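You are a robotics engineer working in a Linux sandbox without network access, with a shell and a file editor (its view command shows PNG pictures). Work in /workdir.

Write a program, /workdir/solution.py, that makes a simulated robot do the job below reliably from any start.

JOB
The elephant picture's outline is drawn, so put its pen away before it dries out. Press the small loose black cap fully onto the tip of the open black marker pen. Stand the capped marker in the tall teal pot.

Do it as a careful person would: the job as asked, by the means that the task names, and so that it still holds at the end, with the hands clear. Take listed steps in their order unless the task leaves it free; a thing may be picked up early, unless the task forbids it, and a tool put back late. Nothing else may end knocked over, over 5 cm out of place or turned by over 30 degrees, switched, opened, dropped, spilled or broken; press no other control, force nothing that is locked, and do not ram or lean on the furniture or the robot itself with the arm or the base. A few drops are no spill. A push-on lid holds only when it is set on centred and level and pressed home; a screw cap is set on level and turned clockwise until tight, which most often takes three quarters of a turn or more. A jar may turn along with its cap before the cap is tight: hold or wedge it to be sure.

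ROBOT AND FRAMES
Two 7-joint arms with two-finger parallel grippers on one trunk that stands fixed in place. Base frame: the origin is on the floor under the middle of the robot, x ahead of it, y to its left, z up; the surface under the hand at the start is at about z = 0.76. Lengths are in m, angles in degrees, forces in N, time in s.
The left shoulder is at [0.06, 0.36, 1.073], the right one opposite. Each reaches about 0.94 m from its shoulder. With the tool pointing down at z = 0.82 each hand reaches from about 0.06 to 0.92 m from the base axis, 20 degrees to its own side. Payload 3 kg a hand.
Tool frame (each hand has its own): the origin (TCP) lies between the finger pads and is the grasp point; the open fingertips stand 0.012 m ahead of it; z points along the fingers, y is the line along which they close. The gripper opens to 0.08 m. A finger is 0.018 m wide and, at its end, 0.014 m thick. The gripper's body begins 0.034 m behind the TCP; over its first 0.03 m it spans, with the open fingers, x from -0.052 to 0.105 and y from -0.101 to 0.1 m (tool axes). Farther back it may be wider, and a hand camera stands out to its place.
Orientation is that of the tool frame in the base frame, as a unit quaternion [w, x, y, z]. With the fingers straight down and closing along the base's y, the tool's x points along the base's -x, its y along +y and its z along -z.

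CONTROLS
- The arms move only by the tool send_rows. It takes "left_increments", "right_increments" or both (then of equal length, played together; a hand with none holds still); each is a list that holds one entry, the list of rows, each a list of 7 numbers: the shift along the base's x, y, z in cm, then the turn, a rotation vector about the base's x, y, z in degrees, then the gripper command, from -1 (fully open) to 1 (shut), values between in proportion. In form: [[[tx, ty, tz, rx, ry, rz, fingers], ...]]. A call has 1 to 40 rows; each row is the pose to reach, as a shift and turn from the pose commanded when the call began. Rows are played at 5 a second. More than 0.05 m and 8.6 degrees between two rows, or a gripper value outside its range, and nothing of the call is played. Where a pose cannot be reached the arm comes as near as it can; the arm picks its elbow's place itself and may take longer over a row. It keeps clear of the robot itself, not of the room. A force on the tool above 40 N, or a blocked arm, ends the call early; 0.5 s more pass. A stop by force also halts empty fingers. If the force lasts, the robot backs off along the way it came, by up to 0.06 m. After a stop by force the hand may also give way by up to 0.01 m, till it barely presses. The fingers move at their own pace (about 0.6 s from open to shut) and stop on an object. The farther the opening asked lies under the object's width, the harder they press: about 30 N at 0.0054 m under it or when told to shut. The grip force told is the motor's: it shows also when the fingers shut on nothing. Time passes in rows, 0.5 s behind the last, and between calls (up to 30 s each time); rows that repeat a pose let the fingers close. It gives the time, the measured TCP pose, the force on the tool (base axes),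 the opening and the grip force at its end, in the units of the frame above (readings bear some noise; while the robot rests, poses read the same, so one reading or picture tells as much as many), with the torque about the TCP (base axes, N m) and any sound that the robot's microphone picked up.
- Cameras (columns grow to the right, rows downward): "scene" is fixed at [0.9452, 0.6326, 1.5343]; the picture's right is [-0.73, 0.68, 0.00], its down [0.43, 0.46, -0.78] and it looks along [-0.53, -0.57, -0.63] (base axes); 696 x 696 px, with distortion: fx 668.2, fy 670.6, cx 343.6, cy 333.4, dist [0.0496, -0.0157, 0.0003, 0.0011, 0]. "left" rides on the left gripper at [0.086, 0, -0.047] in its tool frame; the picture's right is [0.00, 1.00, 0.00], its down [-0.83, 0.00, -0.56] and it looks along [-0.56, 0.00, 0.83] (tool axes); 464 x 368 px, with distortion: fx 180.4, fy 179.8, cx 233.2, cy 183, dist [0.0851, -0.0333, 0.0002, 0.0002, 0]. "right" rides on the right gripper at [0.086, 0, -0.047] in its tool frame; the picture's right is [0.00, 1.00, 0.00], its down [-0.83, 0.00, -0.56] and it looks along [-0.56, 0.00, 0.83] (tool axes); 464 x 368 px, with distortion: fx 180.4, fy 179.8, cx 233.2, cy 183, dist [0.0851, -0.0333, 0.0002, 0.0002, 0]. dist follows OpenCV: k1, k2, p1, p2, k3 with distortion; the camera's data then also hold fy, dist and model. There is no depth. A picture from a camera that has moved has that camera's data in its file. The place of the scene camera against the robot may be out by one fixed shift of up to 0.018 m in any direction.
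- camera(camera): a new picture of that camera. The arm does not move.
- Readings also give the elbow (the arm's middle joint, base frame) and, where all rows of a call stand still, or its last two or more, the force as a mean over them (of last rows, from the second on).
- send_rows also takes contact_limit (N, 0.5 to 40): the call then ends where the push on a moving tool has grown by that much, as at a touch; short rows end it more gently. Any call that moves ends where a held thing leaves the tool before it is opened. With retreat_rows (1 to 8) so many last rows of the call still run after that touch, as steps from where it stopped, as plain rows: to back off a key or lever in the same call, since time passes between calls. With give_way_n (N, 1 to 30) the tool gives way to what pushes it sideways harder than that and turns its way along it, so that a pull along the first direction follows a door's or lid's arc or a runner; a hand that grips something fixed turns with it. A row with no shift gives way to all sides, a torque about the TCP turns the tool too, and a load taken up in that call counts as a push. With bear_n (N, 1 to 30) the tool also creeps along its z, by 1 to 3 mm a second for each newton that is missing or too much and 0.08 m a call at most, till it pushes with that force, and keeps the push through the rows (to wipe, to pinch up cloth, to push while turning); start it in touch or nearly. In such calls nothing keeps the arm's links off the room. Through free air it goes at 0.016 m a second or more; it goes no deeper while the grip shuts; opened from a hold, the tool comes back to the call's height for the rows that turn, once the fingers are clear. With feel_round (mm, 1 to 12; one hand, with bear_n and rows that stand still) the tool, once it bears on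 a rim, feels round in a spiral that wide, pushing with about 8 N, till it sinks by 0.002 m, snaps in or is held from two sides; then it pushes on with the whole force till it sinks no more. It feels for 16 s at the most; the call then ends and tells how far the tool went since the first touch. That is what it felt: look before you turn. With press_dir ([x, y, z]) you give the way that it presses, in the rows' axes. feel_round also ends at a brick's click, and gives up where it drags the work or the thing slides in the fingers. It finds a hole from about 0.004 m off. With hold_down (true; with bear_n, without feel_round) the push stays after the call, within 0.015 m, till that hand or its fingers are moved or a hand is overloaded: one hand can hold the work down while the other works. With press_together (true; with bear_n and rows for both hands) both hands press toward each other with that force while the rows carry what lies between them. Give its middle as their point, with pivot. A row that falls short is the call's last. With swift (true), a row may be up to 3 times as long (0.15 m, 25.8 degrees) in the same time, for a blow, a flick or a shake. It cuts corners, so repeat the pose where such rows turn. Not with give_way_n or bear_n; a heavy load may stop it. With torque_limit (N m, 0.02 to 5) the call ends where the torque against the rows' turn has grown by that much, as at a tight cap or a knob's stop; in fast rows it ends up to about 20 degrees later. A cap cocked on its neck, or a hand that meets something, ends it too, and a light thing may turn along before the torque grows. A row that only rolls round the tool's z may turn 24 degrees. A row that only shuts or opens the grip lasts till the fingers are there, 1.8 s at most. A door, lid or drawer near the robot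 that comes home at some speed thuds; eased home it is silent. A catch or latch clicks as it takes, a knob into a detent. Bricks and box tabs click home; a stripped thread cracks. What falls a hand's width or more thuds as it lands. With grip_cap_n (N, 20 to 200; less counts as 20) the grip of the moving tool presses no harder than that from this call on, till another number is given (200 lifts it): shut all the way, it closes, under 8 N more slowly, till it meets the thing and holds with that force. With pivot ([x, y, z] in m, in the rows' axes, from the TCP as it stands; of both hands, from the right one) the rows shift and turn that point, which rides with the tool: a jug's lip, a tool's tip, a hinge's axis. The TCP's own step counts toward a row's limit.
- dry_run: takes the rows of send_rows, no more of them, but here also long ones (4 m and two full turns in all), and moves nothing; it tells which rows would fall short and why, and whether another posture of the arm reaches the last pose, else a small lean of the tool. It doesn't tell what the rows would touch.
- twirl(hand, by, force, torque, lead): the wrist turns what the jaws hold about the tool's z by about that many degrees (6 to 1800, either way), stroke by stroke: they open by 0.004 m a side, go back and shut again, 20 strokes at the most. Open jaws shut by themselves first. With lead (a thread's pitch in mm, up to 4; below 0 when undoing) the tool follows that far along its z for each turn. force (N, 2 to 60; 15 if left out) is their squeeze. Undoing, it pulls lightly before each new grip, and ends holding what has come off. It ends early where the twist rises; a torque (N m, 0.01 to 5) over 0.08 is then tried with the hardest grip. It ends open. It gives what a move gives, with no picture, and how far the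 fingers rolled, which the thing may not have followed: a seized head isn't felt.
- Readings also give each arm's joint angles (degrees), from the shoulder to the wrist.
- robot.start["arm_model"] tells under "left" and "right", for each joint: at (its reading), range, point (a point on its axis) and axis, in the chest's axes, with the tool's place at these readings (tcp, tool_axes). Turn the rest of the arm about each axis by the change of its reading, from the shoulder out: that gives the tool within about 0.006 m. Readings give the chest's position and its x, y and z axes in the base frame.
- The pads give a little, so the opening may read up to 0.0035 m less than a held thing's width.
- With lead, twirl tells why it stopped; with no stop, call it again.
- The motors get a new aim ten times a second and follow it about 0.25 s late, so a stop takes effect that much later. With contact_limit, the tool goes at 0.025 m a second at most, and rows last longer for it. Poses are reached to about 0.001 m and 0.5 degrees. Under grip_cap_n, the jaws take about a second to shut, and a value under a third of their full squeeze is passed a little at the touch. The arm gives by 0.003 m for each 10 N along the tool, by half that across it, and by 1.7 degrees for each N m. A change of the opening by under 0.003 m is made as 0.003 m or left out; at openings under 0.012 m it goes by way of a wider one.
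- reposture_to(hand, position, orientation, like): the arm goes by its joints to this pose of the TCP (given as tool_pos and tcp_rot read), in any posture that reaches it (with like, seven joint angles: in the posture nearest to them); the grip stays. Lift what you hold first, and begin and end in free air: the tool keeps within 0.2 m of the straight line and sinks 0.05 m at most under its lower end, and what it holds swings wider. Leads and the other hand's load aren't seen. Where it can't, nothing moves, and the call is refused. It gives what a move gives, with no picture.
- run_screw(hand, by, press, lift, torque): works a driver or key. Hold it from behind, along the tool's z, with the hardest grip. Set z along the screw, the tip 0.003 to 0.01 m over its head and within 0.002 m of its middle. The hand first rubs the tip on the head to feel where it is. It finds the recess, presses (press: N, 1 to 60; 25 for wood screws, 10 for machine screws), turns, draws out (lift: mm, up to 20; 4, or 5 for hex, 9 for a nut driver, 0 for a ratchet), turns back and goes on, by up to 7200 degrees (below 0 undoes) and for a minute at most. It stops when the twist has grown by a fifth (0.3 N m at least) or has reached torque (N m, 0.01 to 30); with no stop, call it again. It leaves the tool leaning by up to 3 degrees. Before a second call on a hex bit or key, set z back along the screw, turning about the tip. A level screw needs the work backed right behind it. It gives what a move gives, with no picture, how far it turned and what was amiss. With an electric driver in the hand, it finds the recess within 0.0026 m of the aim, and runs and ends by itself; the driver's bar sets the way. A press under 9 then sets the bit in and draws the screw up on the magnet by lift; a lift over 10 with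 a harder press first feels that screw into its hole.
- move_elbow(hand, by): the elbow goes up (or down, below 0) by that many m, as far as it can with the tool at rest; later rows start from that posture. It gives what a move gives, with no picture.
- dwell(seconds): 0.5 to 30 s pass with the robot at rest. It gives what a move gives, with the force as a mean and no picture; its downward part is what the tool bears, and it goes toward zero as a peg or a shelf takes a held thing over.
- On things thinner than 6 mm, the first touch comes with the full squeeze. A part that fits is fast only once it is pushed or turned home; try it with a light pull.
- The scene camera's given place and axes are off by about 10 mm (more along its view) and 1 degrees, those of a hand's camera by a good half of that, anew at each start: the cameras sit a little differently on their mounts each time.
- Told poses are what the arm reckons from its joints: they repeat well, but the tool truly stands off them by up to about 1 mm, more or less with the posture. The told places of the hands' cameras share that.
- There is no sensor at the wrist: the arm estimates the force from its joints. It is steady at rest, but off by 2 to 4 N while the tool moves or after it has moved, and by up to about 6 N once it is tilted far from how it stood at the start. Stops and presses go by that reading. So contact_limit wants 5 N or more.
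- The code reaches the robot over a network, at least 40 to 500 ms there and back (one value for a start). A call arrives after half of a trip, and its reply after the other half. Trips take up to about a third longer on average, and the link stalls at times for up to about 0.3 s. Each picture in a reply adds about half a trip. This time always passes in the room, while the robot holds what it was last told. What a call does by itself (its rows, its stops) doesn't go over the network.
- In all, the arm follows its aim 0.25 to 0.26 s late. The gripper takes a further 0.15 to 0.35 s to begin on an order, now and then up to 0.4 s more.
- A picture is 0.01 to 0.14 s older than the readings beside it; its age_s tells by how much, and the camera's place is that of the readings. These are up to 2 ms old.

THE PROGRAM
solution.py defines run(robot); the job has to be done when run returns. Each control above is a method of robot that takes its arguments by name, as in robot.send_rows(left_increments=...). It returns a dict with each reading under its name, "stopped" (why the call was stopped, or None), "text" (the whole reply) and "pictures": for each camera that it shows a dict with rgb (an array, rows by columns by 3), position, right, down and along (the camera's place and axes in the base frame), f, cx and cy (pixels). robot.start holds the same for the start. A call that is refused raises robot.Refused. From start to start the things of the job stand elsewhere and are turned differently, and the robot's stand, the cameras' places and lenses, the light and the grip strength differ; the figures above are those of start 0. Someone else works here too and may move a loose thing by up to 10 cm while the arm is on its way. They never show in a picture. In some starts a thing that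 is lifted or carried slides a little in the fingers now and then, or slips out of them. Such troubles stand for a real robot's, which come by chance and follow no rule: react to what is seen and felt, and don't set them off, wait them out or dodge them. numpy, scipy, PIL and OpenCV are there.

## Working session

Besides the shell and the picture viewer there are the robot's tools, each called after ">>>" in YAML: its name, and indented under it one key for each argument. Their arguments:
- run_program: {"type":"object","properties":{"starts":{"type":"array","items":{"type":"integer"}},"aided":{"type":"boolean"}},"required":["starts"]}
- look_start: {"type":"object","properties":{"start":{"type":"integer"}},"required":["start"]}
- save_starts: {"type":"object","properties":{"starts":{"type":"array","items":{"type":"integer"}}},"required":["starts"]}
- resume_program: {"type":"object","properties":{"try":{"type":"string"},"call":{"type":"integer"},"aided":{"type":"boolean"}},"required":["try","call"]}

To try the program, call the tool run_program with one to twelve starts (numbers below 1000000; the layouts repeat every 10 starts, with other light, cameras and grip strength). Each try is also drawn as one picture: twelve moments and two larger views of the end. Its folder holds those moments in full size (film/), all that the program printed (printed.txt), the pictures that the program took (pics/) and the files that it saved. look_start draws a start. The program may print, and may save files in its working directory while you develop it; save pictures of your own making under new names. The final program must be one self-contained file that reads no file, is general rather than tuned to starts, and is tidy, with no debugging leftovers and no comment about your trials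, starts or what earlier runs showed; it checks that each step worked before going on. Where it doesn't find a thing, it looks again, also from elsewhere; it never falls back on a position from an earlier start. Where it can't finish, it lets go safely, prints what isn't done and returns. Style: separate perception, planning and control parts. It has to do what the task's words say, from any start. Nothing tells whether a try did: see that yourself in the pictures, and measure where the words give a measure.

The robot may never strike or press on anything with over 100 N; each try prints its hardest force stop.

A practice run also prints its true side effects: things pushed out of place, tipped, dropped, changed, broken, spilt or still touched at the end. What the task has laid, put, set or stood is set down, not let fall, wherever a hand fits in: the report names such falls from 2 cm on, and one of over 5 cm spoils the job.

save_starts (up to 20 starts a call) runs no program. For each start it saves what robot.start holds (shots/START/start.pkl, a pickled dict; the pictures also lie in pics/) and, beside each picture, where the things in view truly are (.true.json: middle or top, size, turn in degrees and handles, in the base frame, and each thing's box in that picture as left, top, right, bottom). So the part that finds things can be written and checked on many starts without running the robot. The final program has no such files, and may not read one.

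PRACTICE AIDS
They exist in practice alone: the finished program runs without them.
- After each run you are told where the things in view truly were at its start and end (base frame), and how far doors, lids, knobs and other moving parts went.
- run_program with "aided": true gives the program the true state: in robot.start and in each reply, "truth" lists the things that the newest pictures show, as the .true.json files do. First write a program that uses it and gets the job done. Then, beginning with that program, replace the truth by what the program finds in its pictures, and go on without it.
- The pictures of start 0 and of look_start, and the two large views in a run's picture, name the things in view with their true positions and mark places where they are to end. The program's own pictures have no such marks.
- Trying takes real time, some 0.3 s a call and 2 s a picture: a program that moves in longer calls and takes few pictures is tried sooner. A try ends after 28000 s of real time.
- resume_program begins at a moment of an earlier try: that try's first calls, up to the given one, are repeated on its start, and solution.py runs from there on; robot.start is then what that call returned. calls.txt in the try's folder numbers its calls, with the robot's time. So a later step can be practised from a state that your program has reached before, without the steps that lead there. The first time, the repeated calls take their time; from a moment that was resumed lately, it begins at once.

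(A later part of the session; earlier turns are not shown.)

View /tmp/a.png

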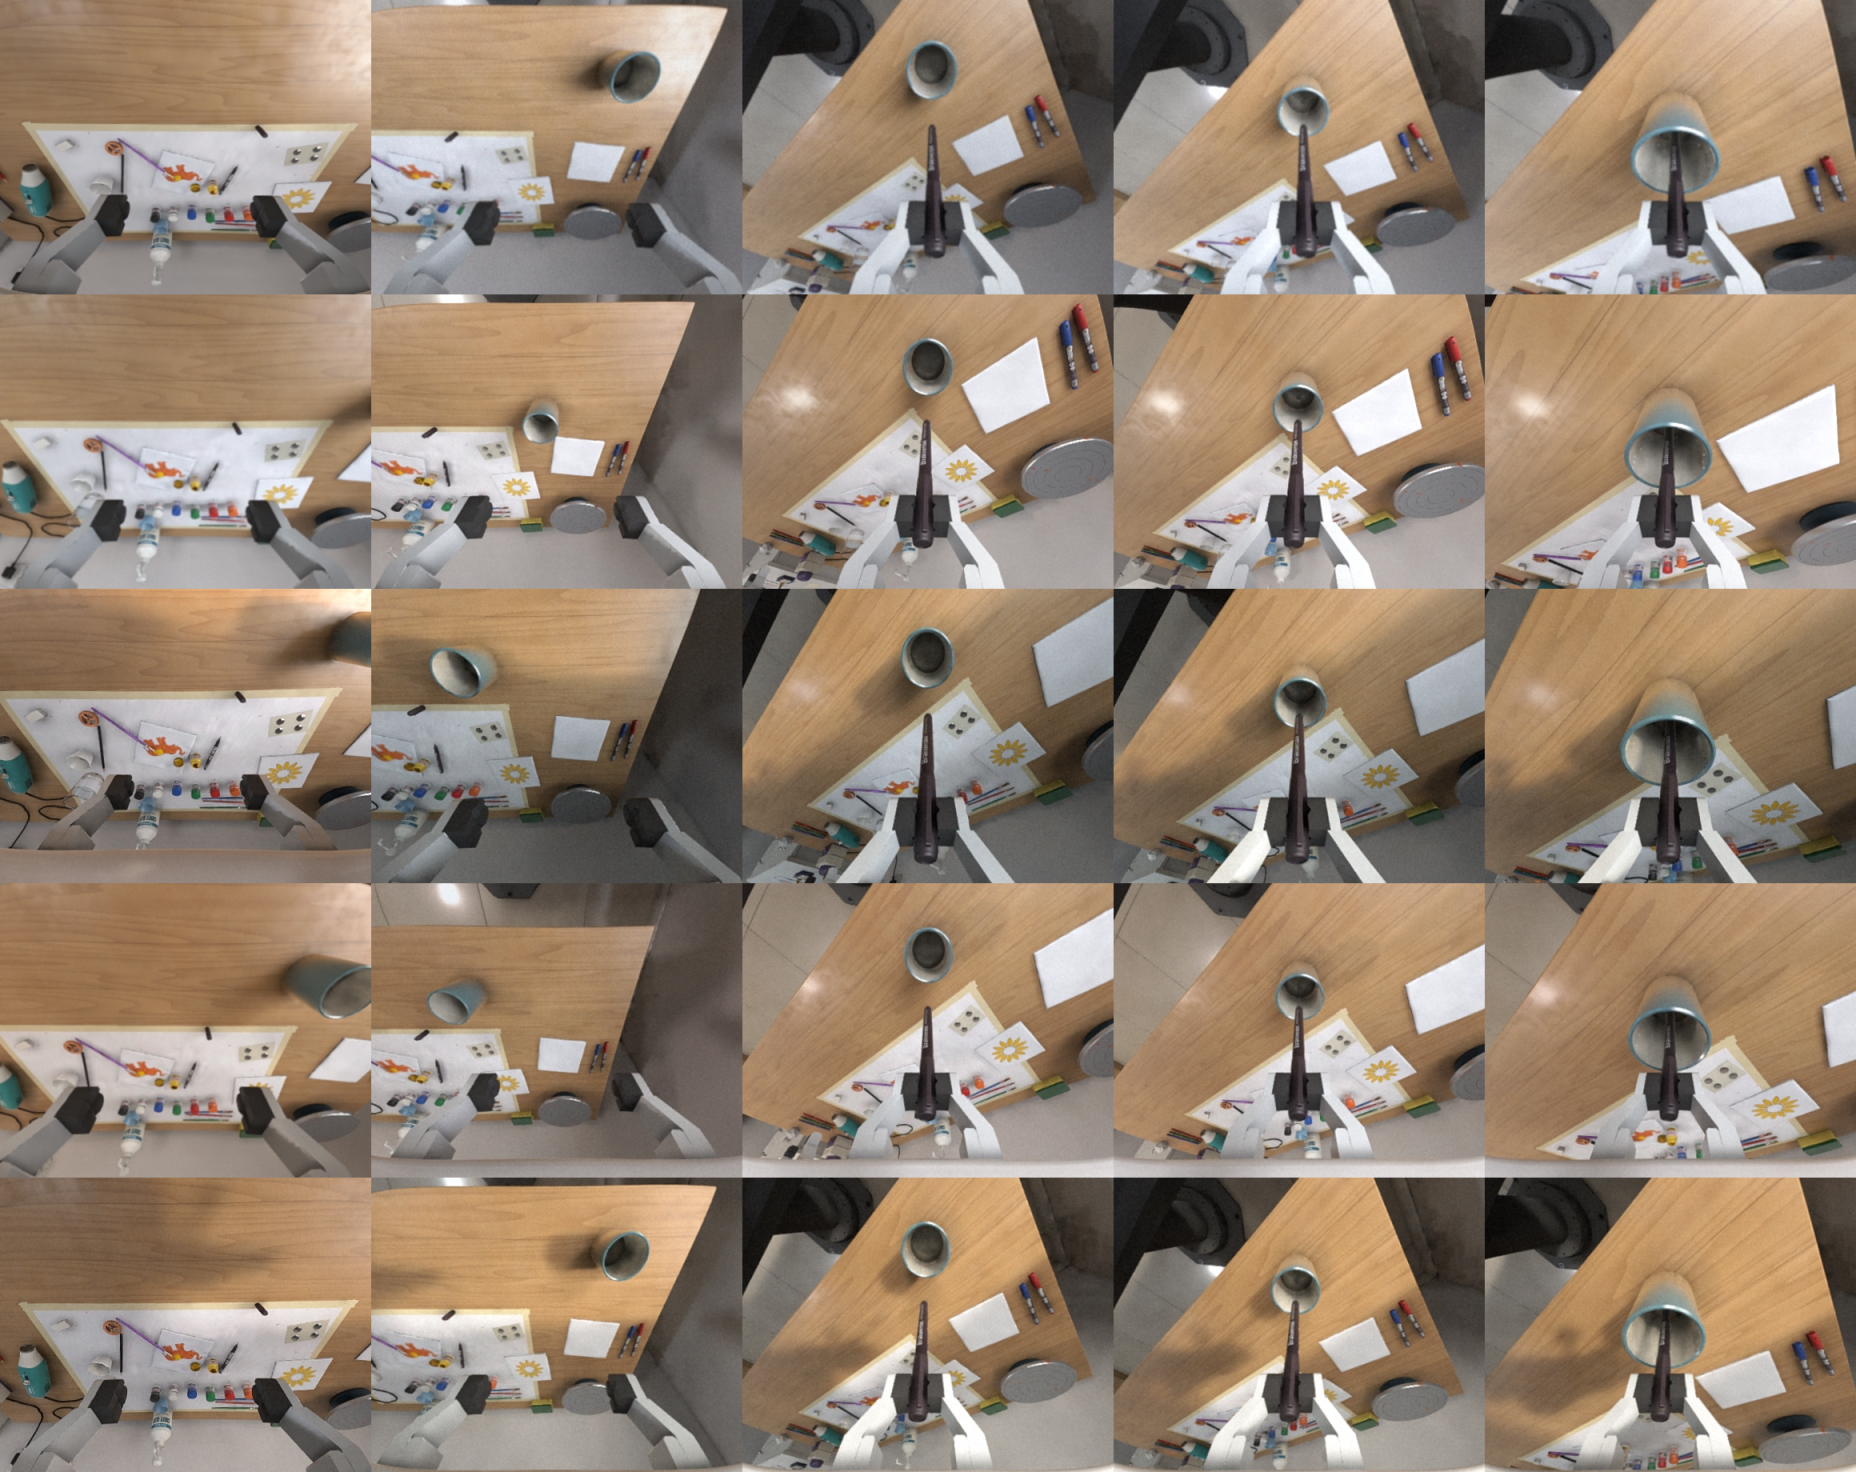

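```bash
cd /workdir; ls; ls dev runs; cat dev/base0.py; cat tl.py
```

```text
dev
pics
runs
shots
solution.py
start0
tl.py
dev:
ba.pkl
ba.py
ba2.pkl
ba2.py
base0.py
mont.py
pad.pkl
padfit.py

runs:
002_start0
003_start0
004_start0
005_start0
005_start1
005_start10
005_start11
005_start2
005_start3
005_start4
005_start5
005_start6
005_start7
005_start8
005_start9
006_start0
006_start1
006_start3
006_start5
006_start7
import numpy as np, pickle, cv2
from scipy.spatial.transform import Rotation as Rot
def qR(q): return Rot.from_quat([q[1],q[2],q[3],q[0]]).as_matrix()
def rv(v): return Rot.from_rotvec(np.radians(np.array(v,float))).as_matrix()
DOWN=np.diag([-1.,1,-1])
def unit(v): v=np.array(v,float); return v/np.linalg.norm(v)
def frame(z,x):
    z=unit(z); x=np.array(x,float); x=unit(x-z*(x@z)); return np.column_stack([x,np.cross(z,x),z])
class Bot:
    def __init__(s,robot):
        s.r=robot; s.last=robot.start; s.grip={h:(-1. if robot.start[h+'_opening']>0.07 else 1.) for h in('left','right')}; s.log=[]; s.truth=robot.start.get('truth')
    def pose(s,h): return np.array(s.last[h+'_tool_pos']),qR(s.last[h+'_tcp_rot'])
    def upd(s,o):
        if 'left_tool_pos' in o: s.last=o
        if o.get('truth'): s.truth=o['truth']
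        return o
    def move(s,goals,step=0.04,astep=8,hold=0,**kw):
        pl={};n=1
        for h,g in goals.items():
            p0,R0=s.pose(h); p=g[0] if g[0] is not None else p0; R=g[1] if g[1] is not None else R0
            d=np.array(p)-p0; w=np.degrees(Rot.from_matrix(R@R0.T).as_rotvec())
            if len(g)>2: s.grip[h]=g[2]
            pl[h]=(d,w); n=max(n,int(np.ceil(np.linalg.norm(d)/step)),int(np.ceil(np.linalg.norm(w)/astep)))
        n=min(n,40-hold)
        for h,(d,w) in pl.items():
            kw[h+'_increments']=[[[*map(float,d*100*min(i/n,1)),*map(float,w*min(i/n,1)),float(s.grip[h])] for i in range(1,n+1+hold)]]
        o=s.upd(s.r.send_rows(**kw))
        if o['stopped']: print('STOP',o['stopped'])
        return o
    def rel(s,h,d,n=1,w=(0,0,0),grip=None,hold=0,**kw):
        if grip is not None: s.grip[h]=grip
        d=np.array(d,float);w=np.array(w,float)
        kw[h+'_increments']=[[[*map(float,d*100*min(i/n,1)),*map(float,w*min(i/n,1)),float(s.grip[h])] for i in range(1,n+1+hold)]]
        o=s.upd(s.r.send_rows(**kw))
        if o['stopped']: print('STOP',o['stopped'])
        return o
    def pic(s,c,tag=''):
        o=s.r.camera(camera=c); s.upd(o)
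        s.log.append(dict(cam=c,tag=tag,pic=o['pictures'][c],truth=o.get('truth'),read={k:v for k,v in s.last.items() if k not in('pictures','truth','arm_model','text')}))
        return o
    def save(s): pickle.dump(s.log,open('log.pkl','wb'))
    def th(s,name,near=None):
        c=[t for t in s.truth if t['name']==name]
        if near is not None: c.sort(key=lambda t:np.linalg.norm(np.array(t['centre'])-near))
        return c[0] if c else None
def show(b,tag):
    o=b.last
    print(tag,'t',o['t'],'|L',o['left_tool_pos'],o['left_ft_force'],o['left_opening'],'|R',o['right_tool_pos'],o['right_ft_force'],o['right_opening'],[l for l in o['text'].split('\n') if not l.startswith(('left_','right_','chest','t:','truth')) and 'joints allow' not in l])
def op(w): return 1-2*w/0.08
import json,pickle,sys,numpy as np
def truth(s):
    th={}
    for c in ['scene','left','right']:
        for t in json.load(open(f'shots/{s}/pics/000_{c}.true.json'))['things']:
            th.setdefault((t['name'],tuple(t['centre'])),t)
    return list(th.values())
if __name__=='__main__':
  for s in range(20):
    st=pickle.load(open(f'shots/{s}/start.pkl','rb'))
    print('==',s,st['left_tool_pos'],st['right_tool_pos'],st['pictures']['scene']['position'],st['pictures']['scene']['along'], st['chest position'])
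    for t in truth(s):
        if 'marker' in t['name'] or 'pot' in t['name']:
            print('   ',t['name'],t['centre'],t['size'],t['yaw'],t['tilt'],t['foot_top_z'])
```

```bash
cd /workdir; cat runs/005_start0/solution.py | sed -n '1,400p'; cat dev/padfit.py; cat dev/mont.py
```

```text
import numpy as np, pickle, cv2
from scipy.spatial.transform import Rotation as Rot
def qR(q): return Rot.from_quat([q[1],q[2],q[3],q[0]]).as_matrix()
def rv(v): return Rot.from_rotvec(np.radians(np.array(v,float))).as_matrix()
DOWN=np.diag([-1.,1,-1])
def unit(v): v=np.array(v,float); return v/np.linalg.norm(v)
def frame(z,x):
    z=unit(z); x=np.array(x,float); x=unit(x-z*(x@z)); return np.column_stack([x,np.cross(z,x),z])
class Bot:
    def __init__(s,robot):
        s.r=robot; s.last=robot.start; s.grip={h:(-1. if robot.start[h+'_opening']>0.07 else 1.) for h in('left','right')}; s.log=[]; s.truth=robot.start.get('truth')
    def pose(s,h): return np.array(s.last[h+'_tool_pos']),qR(s.last[h+'_tcp_rot'])
    def upd(s,o):
        if 'left_tool_pos' in o: s.last=o
        if o.get('truth'): s.truth=o['truth']
        return o
    def move(s,goals,step=0.04,astep=8,hold=0,**kw):
        pl={};n=1
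        for h,g in goals.items():
            p0,R0=s.pose(h); p=g[0] if g[0] is not None else p0; R=g[1] if g[1] is not None else R0
            d=np.array(p)-p0; w=np.degrees(Rot.from_matrix(R@R0.T).as_rotvec())
            if len(g)>2: s.grip[h]=g[2]
            pl[h]=(d,w); n=max(n,int(np.ceil(np.linalg.norm(d)/step)),int(np.ceil(np.linalg.norm(w)/astep)))
        n=min(n,40-hold)
        for h,(d,w) in pl.items():
            kw[h+'_increments']=[[[*map(float,d*100*min(i/n,1)),*map(float,w*min(i/n,1)),float(s.grip[h])] for i in range(1,n+1+hold)]]
        o=s.upd(s.r.send_rows(**kw))
        if o['stopped']: print('STOP',o['stopped'])
        return o
    def rel(s,h,d,n=1,w=(0,0,0),grip=None,hold=0,**kw):
        if grip is not None: s.grip[h]=grip
        d=np.array(d,float);w=np.array(w,float)
        kw[h+'_increments']=[[[*map(float,d*100*min(i/n,1)),*map(float,w*min(i/n,1)),float(s.grip[h])] for i in range(1,n+1+hold)]]
        o=s.upd(s.r.send_rows(**kw))
        if o['stopped']: print('STOP',o['stopped'])
        return o
    def pic(s,c,tag=''):
        o=s.r.camera(camera=c); s.upd(o)
        s.log.append(dict(cam=c,tag=tag,pic=o['pictures'][c],truth=o.get('truth'),read={k:v for k,v in s.last.items() if k not in('pictures','truth','arm_model','text')}))
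        return o
    def save(s): pickle.dump(s.log,open('log.pkl','wb'))
    def th(s,name,near=None):
        c=[t for t in s.truth if t['name']==name]
        if near is not None: c.sort(key=lambda t:np.linalg.norm(np.array(t['centre'])-near))
        return c[0] if c else None
def show(b,tag):
    o=b.last
    print(tag,'t',o['t'],'|L',o['left_tool_pos'],o['left_ft_force'],o['left_opening'],'|R',o['right_tool_pos'],o['right_ft_force'],o['right_opening'],[l for l in o['text'].split('\n') if not l.startswith(('left_','right_','chest','t:','truth')) and 'joints allow' not in l])
def op(w): return 1-2*w/0.08
def run(robot):
    b=Bot(robot)
    try: job(b)
    finally: b.save()
def job(b):
    pen=b.th('marker pen'); P=np.array(pen['centre']); C=P+[-0.173,0.04,0.016]; pot=np.array(b.th('brush pot')['centre'])
    def tr(tag):
        p,c,o=b.th('marker pen'),b.th('marker cap',C),b.th('brush pot')
        f=lambda t:(t['centre'],t['yaw'],t['tilt']) if t else None
        print('  T',tag,b.last['t'],f(p),f(c),f(o)); return p,c,o
    b.move({'right':([0.50,-0.2,1.02],DOWN),'left':([0.45,0.25,1.08],DOWN)}); b.pic('left','survey'); b.pic('right','survey'); p,c,o=tr('survey')
    for k in range(2):
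        P=np.array(p['centre']); a=rv([0,0,p['yaw']+90])@np.array([1.,0,0]); R=frame([0,0,-1],a)
        b.move({'right':([*(P-a*0.03)[:2],0.88 if k==0 else 0.83],R,-1 if k==0 else op(0.024))}); b.pic('right','penhover'); p,c,o=tr('penhover')
    P=np.array(p['centre']); G=P+a*0.003; G[2]=0.7728
    b.move({'right':(G+[0,0,0.04],R)}); b.move({'right':(G,R)},step=0.012); b.pic('right','pendown')
    b.move({'right':(None,None,1)},hold=2); show(b,'shut')
    G2=G+R[:,1]*0.03*np.sign(R[1,1])
    b.move({'right':(G+[0,0,0.006],R)});b.move({'right':(G2+[0,0,0.006],R)},step=0.015);b.move({'right':(G2,R)},step=0.003)
    b.move({'right':(None,None,op(0.018))},hold=1); b.pic('right','regrip'); tr('regrip')
    G2=G2-a*0.025
    b.move({'right':(G2,R)},step=0.012);b.move({'right':(None,None,1)},hold=2); show(b,'shut'); b.pic('right','penheld')
    b.move({'right':(G2+[0,0,0.1],R)}); show(b,'lift'); b.pic('right','penlift'); tr('penlift')
    b.move({'right':([0.58,-0.36,0.93],R)}); b.pic('right','park'); b.pic('scene'); p,c,o=tr('park')
    RL=rv([0,0,-115])@DOWN
    for z in (0.93,0.85):
        if c: C=np.array(c['centre'])+[0,-0.001,0]
        b.move({'left':([C[0],C[1],z],RL,-1 if z>0.9 else op(0.03))}); b.pic('left','caphover'); p,c,o=tr('caphover')
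    C=np.array(c['centre'])+[0,-0.001,0]
    b.move({'left':([C[0],C[1],0.83],RL)});b.move({'left':([C[0],C[1],0.790],RL)},step=0.015); b.pic('left','capdown')
    b.move({'left':(None,None,1)},hold=2); show(b,'shut')
    b.move({'left':([C[0],C[1],0.92],RL)}); show(b,'lift'); b.pic('left','caplift'); tr('caplift')
    th=np.radians(50); az=np.radians(135)
    a=np.array([np.cos(az)*np.cos(th),np.sin(az)*np.cos(th),np.sin(th)])
    Rp=frame(np.array([0,0,-1.])+a*a[2],a)
    T=np.array([0.56,-0.05,0.96]); C=T
    Rc=frame(-a,Rp[:,1])
    pp=T-a*(0.0655+0.022)-Rp[:,2]*0.0073
    pc=T+a*0.030
    b.move({'left':(pc+a*0.09,Rc)})
    b.move({'right':(pp,Rp)})
    b.move({'left':(pc+a*0.004,Rc),'right':(pp,Rp)}); show(b,'near')
    b.pic('left','near'); b.pic('right','near'); p,c,o=tr('near')
    print('  pen in hand',np.round((np.array(p['centre'])-b.pose('right')[0])@Rp*1000,1),'cap in hand',c and np.round((np.array(c['centre'])-b.pose('left')[0])@Rc*1000,1))
    def depth(): return 0.1175-(b.pose('left')[0]-b.pose('right')[0])@a
    def st(tag):
        o=b.last
        print(tag,o['t'],'F',np.round(np.array(o['left_ft_force'])@Rc,1),np.round(np.array(o['right_ft_force'])@Rc,1),'rel',np.round((b.pose('left')[0]-b.pose('right')[0])@Rc*1000,1),'d %.1f'%(depth()*1000),o['left_grasp_force'],o['right_grasp_force'],[l for l in o['text'].split('\n') if 'heard' in l])
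    if b.last['left_opening']<0.005 or b.last['right_opening']<0.005: return
    b.rel('left',-a*0.044,n=16,contact_limit=6); st('touch'); b.pic('left','touch'); b.pic('right','touch')
    for k in range(3):
        if depth()>0.028: break
        b.rel('left',[0,0,0],n=10,bear_n=8,feel_round=3); st('feel')
    b.pic('left','bead'); b.pic('right','bead')
    if depth()<0.028: return
    for k in range(14):
        o=b.rel('left',-a*0.002,n=1,hold=1); st('push')
        if 'snap' in o['text'] or -np.array(o['left_ft_force'])@Rc[:,2]>27: break
    b.pic('left','home'); b.pic('right','home'); tr('home')
    b.rel('left',a*0.002*(k+1)*0.9,n=3); st('relax')
    b.move({'right':(None,None,op(0.04))},hold=1)
    b.rel('right',-Rp[:,2]*0.05-a*0.02,n=3)
    b.move({'right':([0.58,-0.36,1.0],DOWN,-1)})
    b.pic('left','carry'); b.pic('scene'); p,c,o=tr('carry')
    if o: pot=np.array(o['centre'])
    b.move({'left':([T[0],T[1],1.05],rv([0,0,-100])@DOWN)})
    RL=rv([0,0,-40])@DOWN
    b.move({'left':([*(pot-RL[:,0]*0.05)[:2],1.06],RL)}); b.pic('left','pothover'); p,c,o=tr('pothover'); pot=np.array(o['centre'])
    b.move({'left':([*pot[:2],1.02],RL)}); b.pic('left','pothover'); p,c,o=tr('pothover'); pot=np.array(o['centre'])
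    b.move({'left':([*pot[:2],0.91],RL)},step=0.02); b.pic('left','inpot')
    b.rel('left',[0,0,-0.03],n=15,contact_limit=5); show(b,'bottom')
    b.rel('left',[0,0,0],n=4,w=RL[:,1]*14,pivot=[0,0,-0.128]); show(b,'lean')
    b.move({'left':(None,None,op(0.04))},hold=2)
    b.rel('left',[0,0,0.1],n=4); b.pic('left','end'); b.pic('scene'); tr('end')
import sys; sys.path.insert(0,'/workdir/dev')
from ba import *
from scipy.ndimage import map_coordinates
M0=np.array([0.0858,0,-0.0474]); al=np.array([-0.562,0,0.8271]); al/=np.linalg.norm(al); MR=np.column_stack([[0,1,0],np.cross(al,[0,1,0]),al])
def pj(p,x,P):
    R=Rot.from_rotvec(x[3:6]).as_matrix()@MR if len(x)>3 else MR
    q=(P-M0-x[:3])@R; return pj2(p,q)
def pj2(p,q):
    u=q[...,0]/q[...,2]; v=q[...,1]/q[...,2]; k=p['dist']; r2=u*u+v*v; d=1+k[0]*r2+k[1]*r2*r2
    return np.stack([p['f']*(u*d+2*k[2]*u*v+k[3]*(r2+2*u*u))+p['cx'],p['fy']*(v*d+k[2]*(r2+2*v*v)+2*k[3]*u*v)+p['cy']],-1)
def model(g,w):
    xn,yb,yc,zr,xf,yd,zd=g
    V=np.array([[xn,2,12],[xn,yb,12],[xn,yc,zr],[xf,yd,zd],[xf,2,zd]])/1000; V[:,1]+=w/2
    t=np.linspace(0.2,0.8,5)[:,None]
    P=np.concatenate([V[i]+(V[i+1]-V[i])*t for i in range(4)]); T=np.concatenate([np.tile(V[i+1]-V[i],(5,1)) for i in range(4)])
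    return np.r_[P,P*[1,-1,1]],np.r_[T,-T*[1,-1,1]]
def normals(p,x,P,T):
    a=pj(p,x,P); d=pj(p,x,P+T*0.01)-a; d/=np.linalg.norm(d,axis=1)[:,None]; return a,np.c_[d[:,1],-d[:,0]]
def samp(g,uv): return map_coordinates(g,[uv[...,1],uv[...,0]],order=1,mode='nearest')
def edges(g,a,n,reach):
    s=np.arange(-reach-1,reach+1.01,0.25); pr=samp(g,a[:,None]+n[:,None]*s[None,:,None]); d=pr[:,8:]-pr[:,:-8]; s=s[4:-4]
    k=d.argmax(1); m=d.max(1); w=np.clip(d-0.6*m[:,None],0,None)*(abs(s[None]-s[k][:,None])<1.6)
    return (w@s)/np.maximum(w.sum(1),1e-9),m
g0=np.array([9,9.5,9,-3,-9,9,-3.])
def coarse(E,g):
    r=np.arange(-0.024,0.0241,0.002); X=np.stack(np.meshgrid(r,r,r),-1).reshape(-1,3); S=0
    for e in E:
        P,T=model(g,e['w']); a,n=normals(e['pic'],np.zeros(3),P,T); lg=np.log(e['g']+10)
        uv=pj2(e['pic'],(P[None]-M0-X[:,None])@MR)
        S=S+np.clip(samp(lg,uv+3*n)-samp(lg,uv-3*n),-0.5,0.5).mean(1)
    return X[S.argmax()],S.max()/len(E)
def prep(L,cam):
    E=[e for e in L if e['cam']==cam]
    for e in E: e['w']=e['read'][cam+'_opening']; e['g']=cv2.GaussianBlur(e['pic']['rgb'].astype(np.float32).mean(2),(0,0),0.6)
    return E
def obs(E,x,g,reach):
    O=[]
    for e in E:
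        P,T=model(g,e['w']); a,n=normals(e['pic'],x,P,T); o,m=edges(e['g'],a,n,reach); O.append((a+n*o[:,None],n,(m>12)*1.0))
    return O
def resid(E,O,x,g): return np.concatenate([((pj(e['pic'],x,model(g,e['w'])[0])-q)*n).sum(1)*w for e,(q,n,w) in zip(E,O)])
if __name__=='__main__':
    B=pickle.load(open('dev/ba2.pkl','rb')); D={}; X={}
    for (s,cam),x in B.items():
        D[s,cam]=prep(pickle.load(open(f'runs/006_start{s}/log.pkl','rb')),cam); c,sc=coarse(D[s,cam][:4],g0); X[s,cam]=np.r_[c,0,0,0]; print(s,cam,c*1000,round(sc,2),np.round(x[:3]*1000,1))
    g=g0.copy(); K=list(D)
    for reach in (4,3,2,2):
        O={k:obs(D[k],X[k],g,reach) for k in K}
        def f(v):
            gg=v[:7].copy(); gg[4]=-gg[0]
            return np.concatenate([resid(D[k],O[k],v[7+6*i:13+6*i],gg) for i,k in enumerate(K)]+[v[7:].reshape(-1,6)[:,3:].ravel()/0.007*1.5,[v[4]+v[0]]])
        r=least_squares(f,np.r_[g,np.concatenate([X[k] for k in K])],loss='cauchy',f_scale=0.4,x_scale='jac',max_nfev=15); g=r.x[:7]
        for i,k in enumerate(K): X[k]=r.x[7+6*i:13+6*i]
        print(np.round(g,2),np.median(abs(r.fun)))
    for k in K: print(k,np.round(X[k][:3]*1000,1),np.round(np.degrees(X[k][3:]),2),'BA',np.round(B[k][:3]*1000,1),np.round(np.degrees(B[k][3:]),2))
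    R=np.array([resid(D[k],O[k],X[k],g).reshape(8,40) for k in K]); print(np.round(np.median(R,axis=(0,1)),2)); print(np.round(np.median(R,axis=(0,2)),2))
    pickle.dump((g,X),open('dev/pad.pkl','wb'))
import sys,glob
from PIL import Image, ImageDraw
def mont(files,out,cols=3,scale=1.5,crop=None):
    ims=[Image.open(f).convert('RGB') for f in files]
    if crop: ims=[i.crop(crop) for i in ims]
    w,h=ims[0].size; w=int(w*scale);h=int(h*scale)
    W=Image.new('RGB',(w*cols,h*((len(ims)+cols-1)//cols)))
    for k,i in enumerate(ims):
        i=i.resize((w,h),Image.BICUBIC); ImageDraw.Draw(i).text((3,3),files[k].split('/')[-1],fill=(255,0,0)); W.paste(i,(w*(k%cols),h*(k//cols)))
    W.save(out)
if __name__=='__main__':
    mont(sys.argv[4:],sys.argv[1],int(sys.argv[2]),float(sys.argv[3]))
```

View /workdir/start0/pics/000_scene.png

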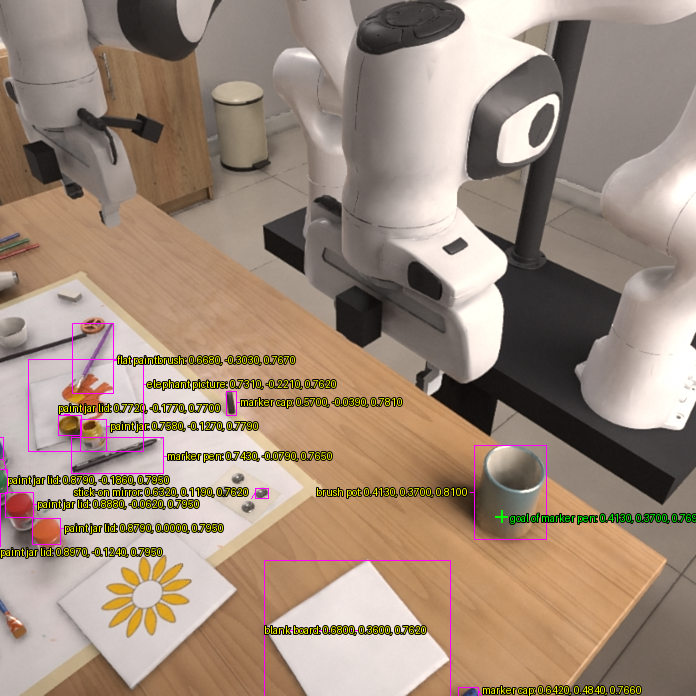

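```bash
cd /workdir; ls runs/005_start0/pics; python3 dev/mont.py /tmp/m.png 4 1.0 $(ls runs/005_start0/pics/*{left,right}.png | sort | head -24); cat runs/005_start0/printed.txt | cut -c1-250
```

```text
000_left.json
000_left.png
000_right.json
000_right.png
000_scene.json
000_scene.png
002_left.json
002_left.png
003_right.json
003_right.png
005_right.json
005_right.png
008_right.json
008_right.png
011_right.json
011_right.png
018_right.json
018_right.png
022_right.json
022_right.png
024_right.json
024_right.png
026_right.json
026_right.png
027_scene.json
027_scene.png
029_left.json
029_left.png
031_left.json
031_left.png
035_left.json
035_left.png
038_left.json
038_left.png
043_left.json
043_left.png
044_right.json
044_right.png
047_left.json
047_left.png
048_right.json
048_right.png
051_left.json
051_left.png
052_right.json
052_right.png
061_left.json
061_left.png
062_right.json
062_right.png
068_left.json
068_left.png
069_scene.json
069_scene.png
072_left.json
072_left.png
075_left.json
075_left.png
077_left.json
077_left.png
083_left.json
083_left.png
084_scene.json
084_scene.png
  T survey 1.9 ([0.743, -0.079, 0.765], 75.0, 90) ([0.57, -0.039, 0.781], -90.0, 0) ([0.413, 0.37, 0.81], -8.0, 0)
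  T penhover 4.4 ([0.743, -0.079, 0.765], 75.0, 90) ([0.57, -0.039, 0.781], -90.0, 0) ([0.413, 0.37, 0.81], -8.0, 0)
  T penhover 6.0 ([0.743, -0.079, 0.765], 75.0, 90) None ([0.413, 0.37, 0.81], -8.0, 0)
shut t 9.9 |L [0.4501, 0.2502, 1.08] [-1.4, -0.1, 1.0] 0.0801 |R [0.7398, -0.0785, 0.7729] [1.3, 2.0, 0.6] 0.0096 []
  T regrip 14.0 ([0.751, -0.05, 0.765], 75.0, 90) ([0.57, -0.039, 0.781], -90.0, 0) ([0.413, 0.37, 0.81], -8.0, 0)
shut t 16.8 |L [0.4501, 0.2502, 1.08] [-0.4, -0.1, -0.2] 0.0801 |R [0.7723, -0.0564, 0.7727] [0.7, 0.5, 0.3] 0.0096 []
lift t 18.0 |L [0.4503, 0.2501, 1.0799] [0.0, 0.9, 1.5] 0.0801 |R [0.7717, -0.056, 0.8732] [-0.2, 0.7, 0.1] 0.0096 []
  T penlift 18.0 ([0.75, -0.05, 0.866], 75.0, 90) ([0.57, -0.039, 0.781], -90.0, 0) ([0.413, 0.37, 0.81], -8.0, 0)
  T park 20.6 ([0.558, -0.354, 0.922], 75.0, 91) ([0.57, -0.039, 0.781], -90.0, 0) ([0.413, 0.37, 0.81], -8.0, 0)
  T caphover 24.4 ([0.559, -0.354, 0.922], 75.0, 91) ([0.57, -0.039, 0.781], -90.0, 0) ([0.413, 0.37, 0.81], -8.0, 0)
  T caphover 25.6 ([0.559, -0.354, 0.922], 75.0, 91) ([0.57, -0.039, 0.781], -90.0, 0) ([0.413, 0.37, 0.81], -8.0, 0)
shut t 29.4 |L [0.5704, -0.0403, 0.79] [0.5, 0.7, 2.7] 0.0111 |R [0.5799, -0.3596, 0.9296] [0.3, 0.2, 0.1] 0.0096 []
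lift t 30.8 |L [0.5698, -0.0397, 0.9204] [-0.3, 1.4, 0.7] 0.0111 |R [0.5802, -0.3594, 0.9297] [0.4, 0.5, -0.9] 0.0096 []
  T caplift 30.8 ([0.559, -0.354, 0.922], 75.0, 91) ([0.57, -0.039, 0.912], -90.0, 1) ([0.413, 0.37, 0.81], -8.0, 0)
near t 36.5 |L [0.5438, -0.0348, 0.9853] [-2.5, 2.6, 0.5] 0.0111 |R [0.6046, -0.0943, 0.8974] [0.2, 0.0, 1.5] 0.0096 []
  T near 36.5 ([0.591, -0.08, 0.909], 32.0, 40) ([0.548, -0.038, 0.979], -116.0, 40) ([0.413, 0.37, 0.81], -8.0, 0)
  pen in hand [21.6  0.5  7.7] cap in hand [ 0.7 -0.   8.2]
STOP stopped in row 12 (left hand): the force on the tool changed by as much as was asked; the commanded pose now lies on the row's line, as far along as the tool got
touch 39.6 F [-1.5 -1.9 -2.5] [ 0.2 -1.6 -2.1] rel [  0.1  -7.6 -98.8] d 18.7 29.7 30.2 []
STOP stopped in row 10 (left hand): it sank and bears again, or is held from two sides; the commanded pose is now the measured one
feel 45.6 F [-2.3  0.9 -1.2] [ 0.4  0.9 -1.2] rel [  1.8  -7.4 -84.6] d 32.9 29.9 30.3 []
push 46.8 F [-1.5 -0.2 -3.2] [-0.1  0.5  1.5] rel [  2.1  -7.2 -84. ] d 33.5 30.4 30.1 []
push 47.7 F [-1.4  0.3 -5.2] [-0.1 -0.9  4.3] rel [  1.9  -7.6 -84.2] d 33.3 29.5 30.4 []
push 48.7 F [-1.8  0.4 -7.3] [ 1.1 -0.6  6.2] rel [  2.1  -7.5 -84.1] d 33.4 30.2 30.0 []
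push 49.6 F [-2.2 -0.9 -8.9] [ 3.1 -1.   9.2] rel [  2.4  -7.5 -83.9] d 33.6 30.1 30.2 []
push 50.6 F [ -1.1  -1.9 -11.9] [ 2.5  0.2 11.4] rel [  2.3  -7.5 -84. ] d 33.5 29.7 30.3 []
push 51.5 F [ -2.   -2.6 -15.4] [ 2.8  0.2 13.2] rel [  2.6  -7.8 -83.6] d 33.9 30.0 30.4 []
push 52.5 F [ -3.8  -1.9 -17.1] [ 3.6 -0.3 14.1] rel [  2.4  -8.  -82.9] d 34.6 30.6 30.3 ['heard: snap']
  T home 52.5 ([0.596, -0.089, 0.902], 31.0, 40) ([0.574, -0.064, 0.942], -118.0, 40) ([0.413, 0.37, 0.81], -8.0, 0)
relax 53.8 F [-1.7 -0.5 -3.2] [-0.6 -0.7 -0.5] rel [  1.8  -7.6 -83. ] d 34.5 30.4 30.0 []
  T carry 58.7 ([0.593, -0.085, 0.906], 31.0, 40) ([0.57, -0.06, 0.946], -118.0, 40) ([0.413, 0.37, 0.81], -8.0, 0)
  T pothover 63.7 ([0.452, 0.338, 0.999], 123.0, 1) ([0.45, 0.338, 1.052], -18.0, 1) ([0.413, 0.37, 0.81], -8.0, 0)
  T pothover 64.8 ([0.414, 0.368, 0.959], 123.0, 1) ([0.413, 0.369, 1.012], -18.0, 1) ([0.413, 0.37, 0.81], -8.0, 0)
STOP stopped in row 11 (left hand): the force on the tool changed by as much as was asked; the commanded pose now lies on the row's line, as far along as the tool got
bottom t 69.4 |L [0.4129, 0.3713, 0.8929] [0.5, 0.7, 2.6] 0.0111 |R [0.5798, -0.3596, 1.0004] [0.3, 1.5, 0.3] 0.0795 ["stopped in row 11 (left hand): the force on the tool changed by as much as was asked; the commanded pose now lies on the row's line
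lean t 70.8 |L [0.4374, 0.3505, 0.8904] [0.1, 1.2, 5.5] 0.0111 |R [0.5797, -0.3597, 1.0004] [-1.4, 0.0, 1.7] 0.0795 []
  T end 73.9 ([0.428, 0.358, 0.83], 123.0, 16) ([0.438, 0.349, 0.881], -16.0, 16) ([0.413, 0.37, 0.81], -8.0, 0)
```

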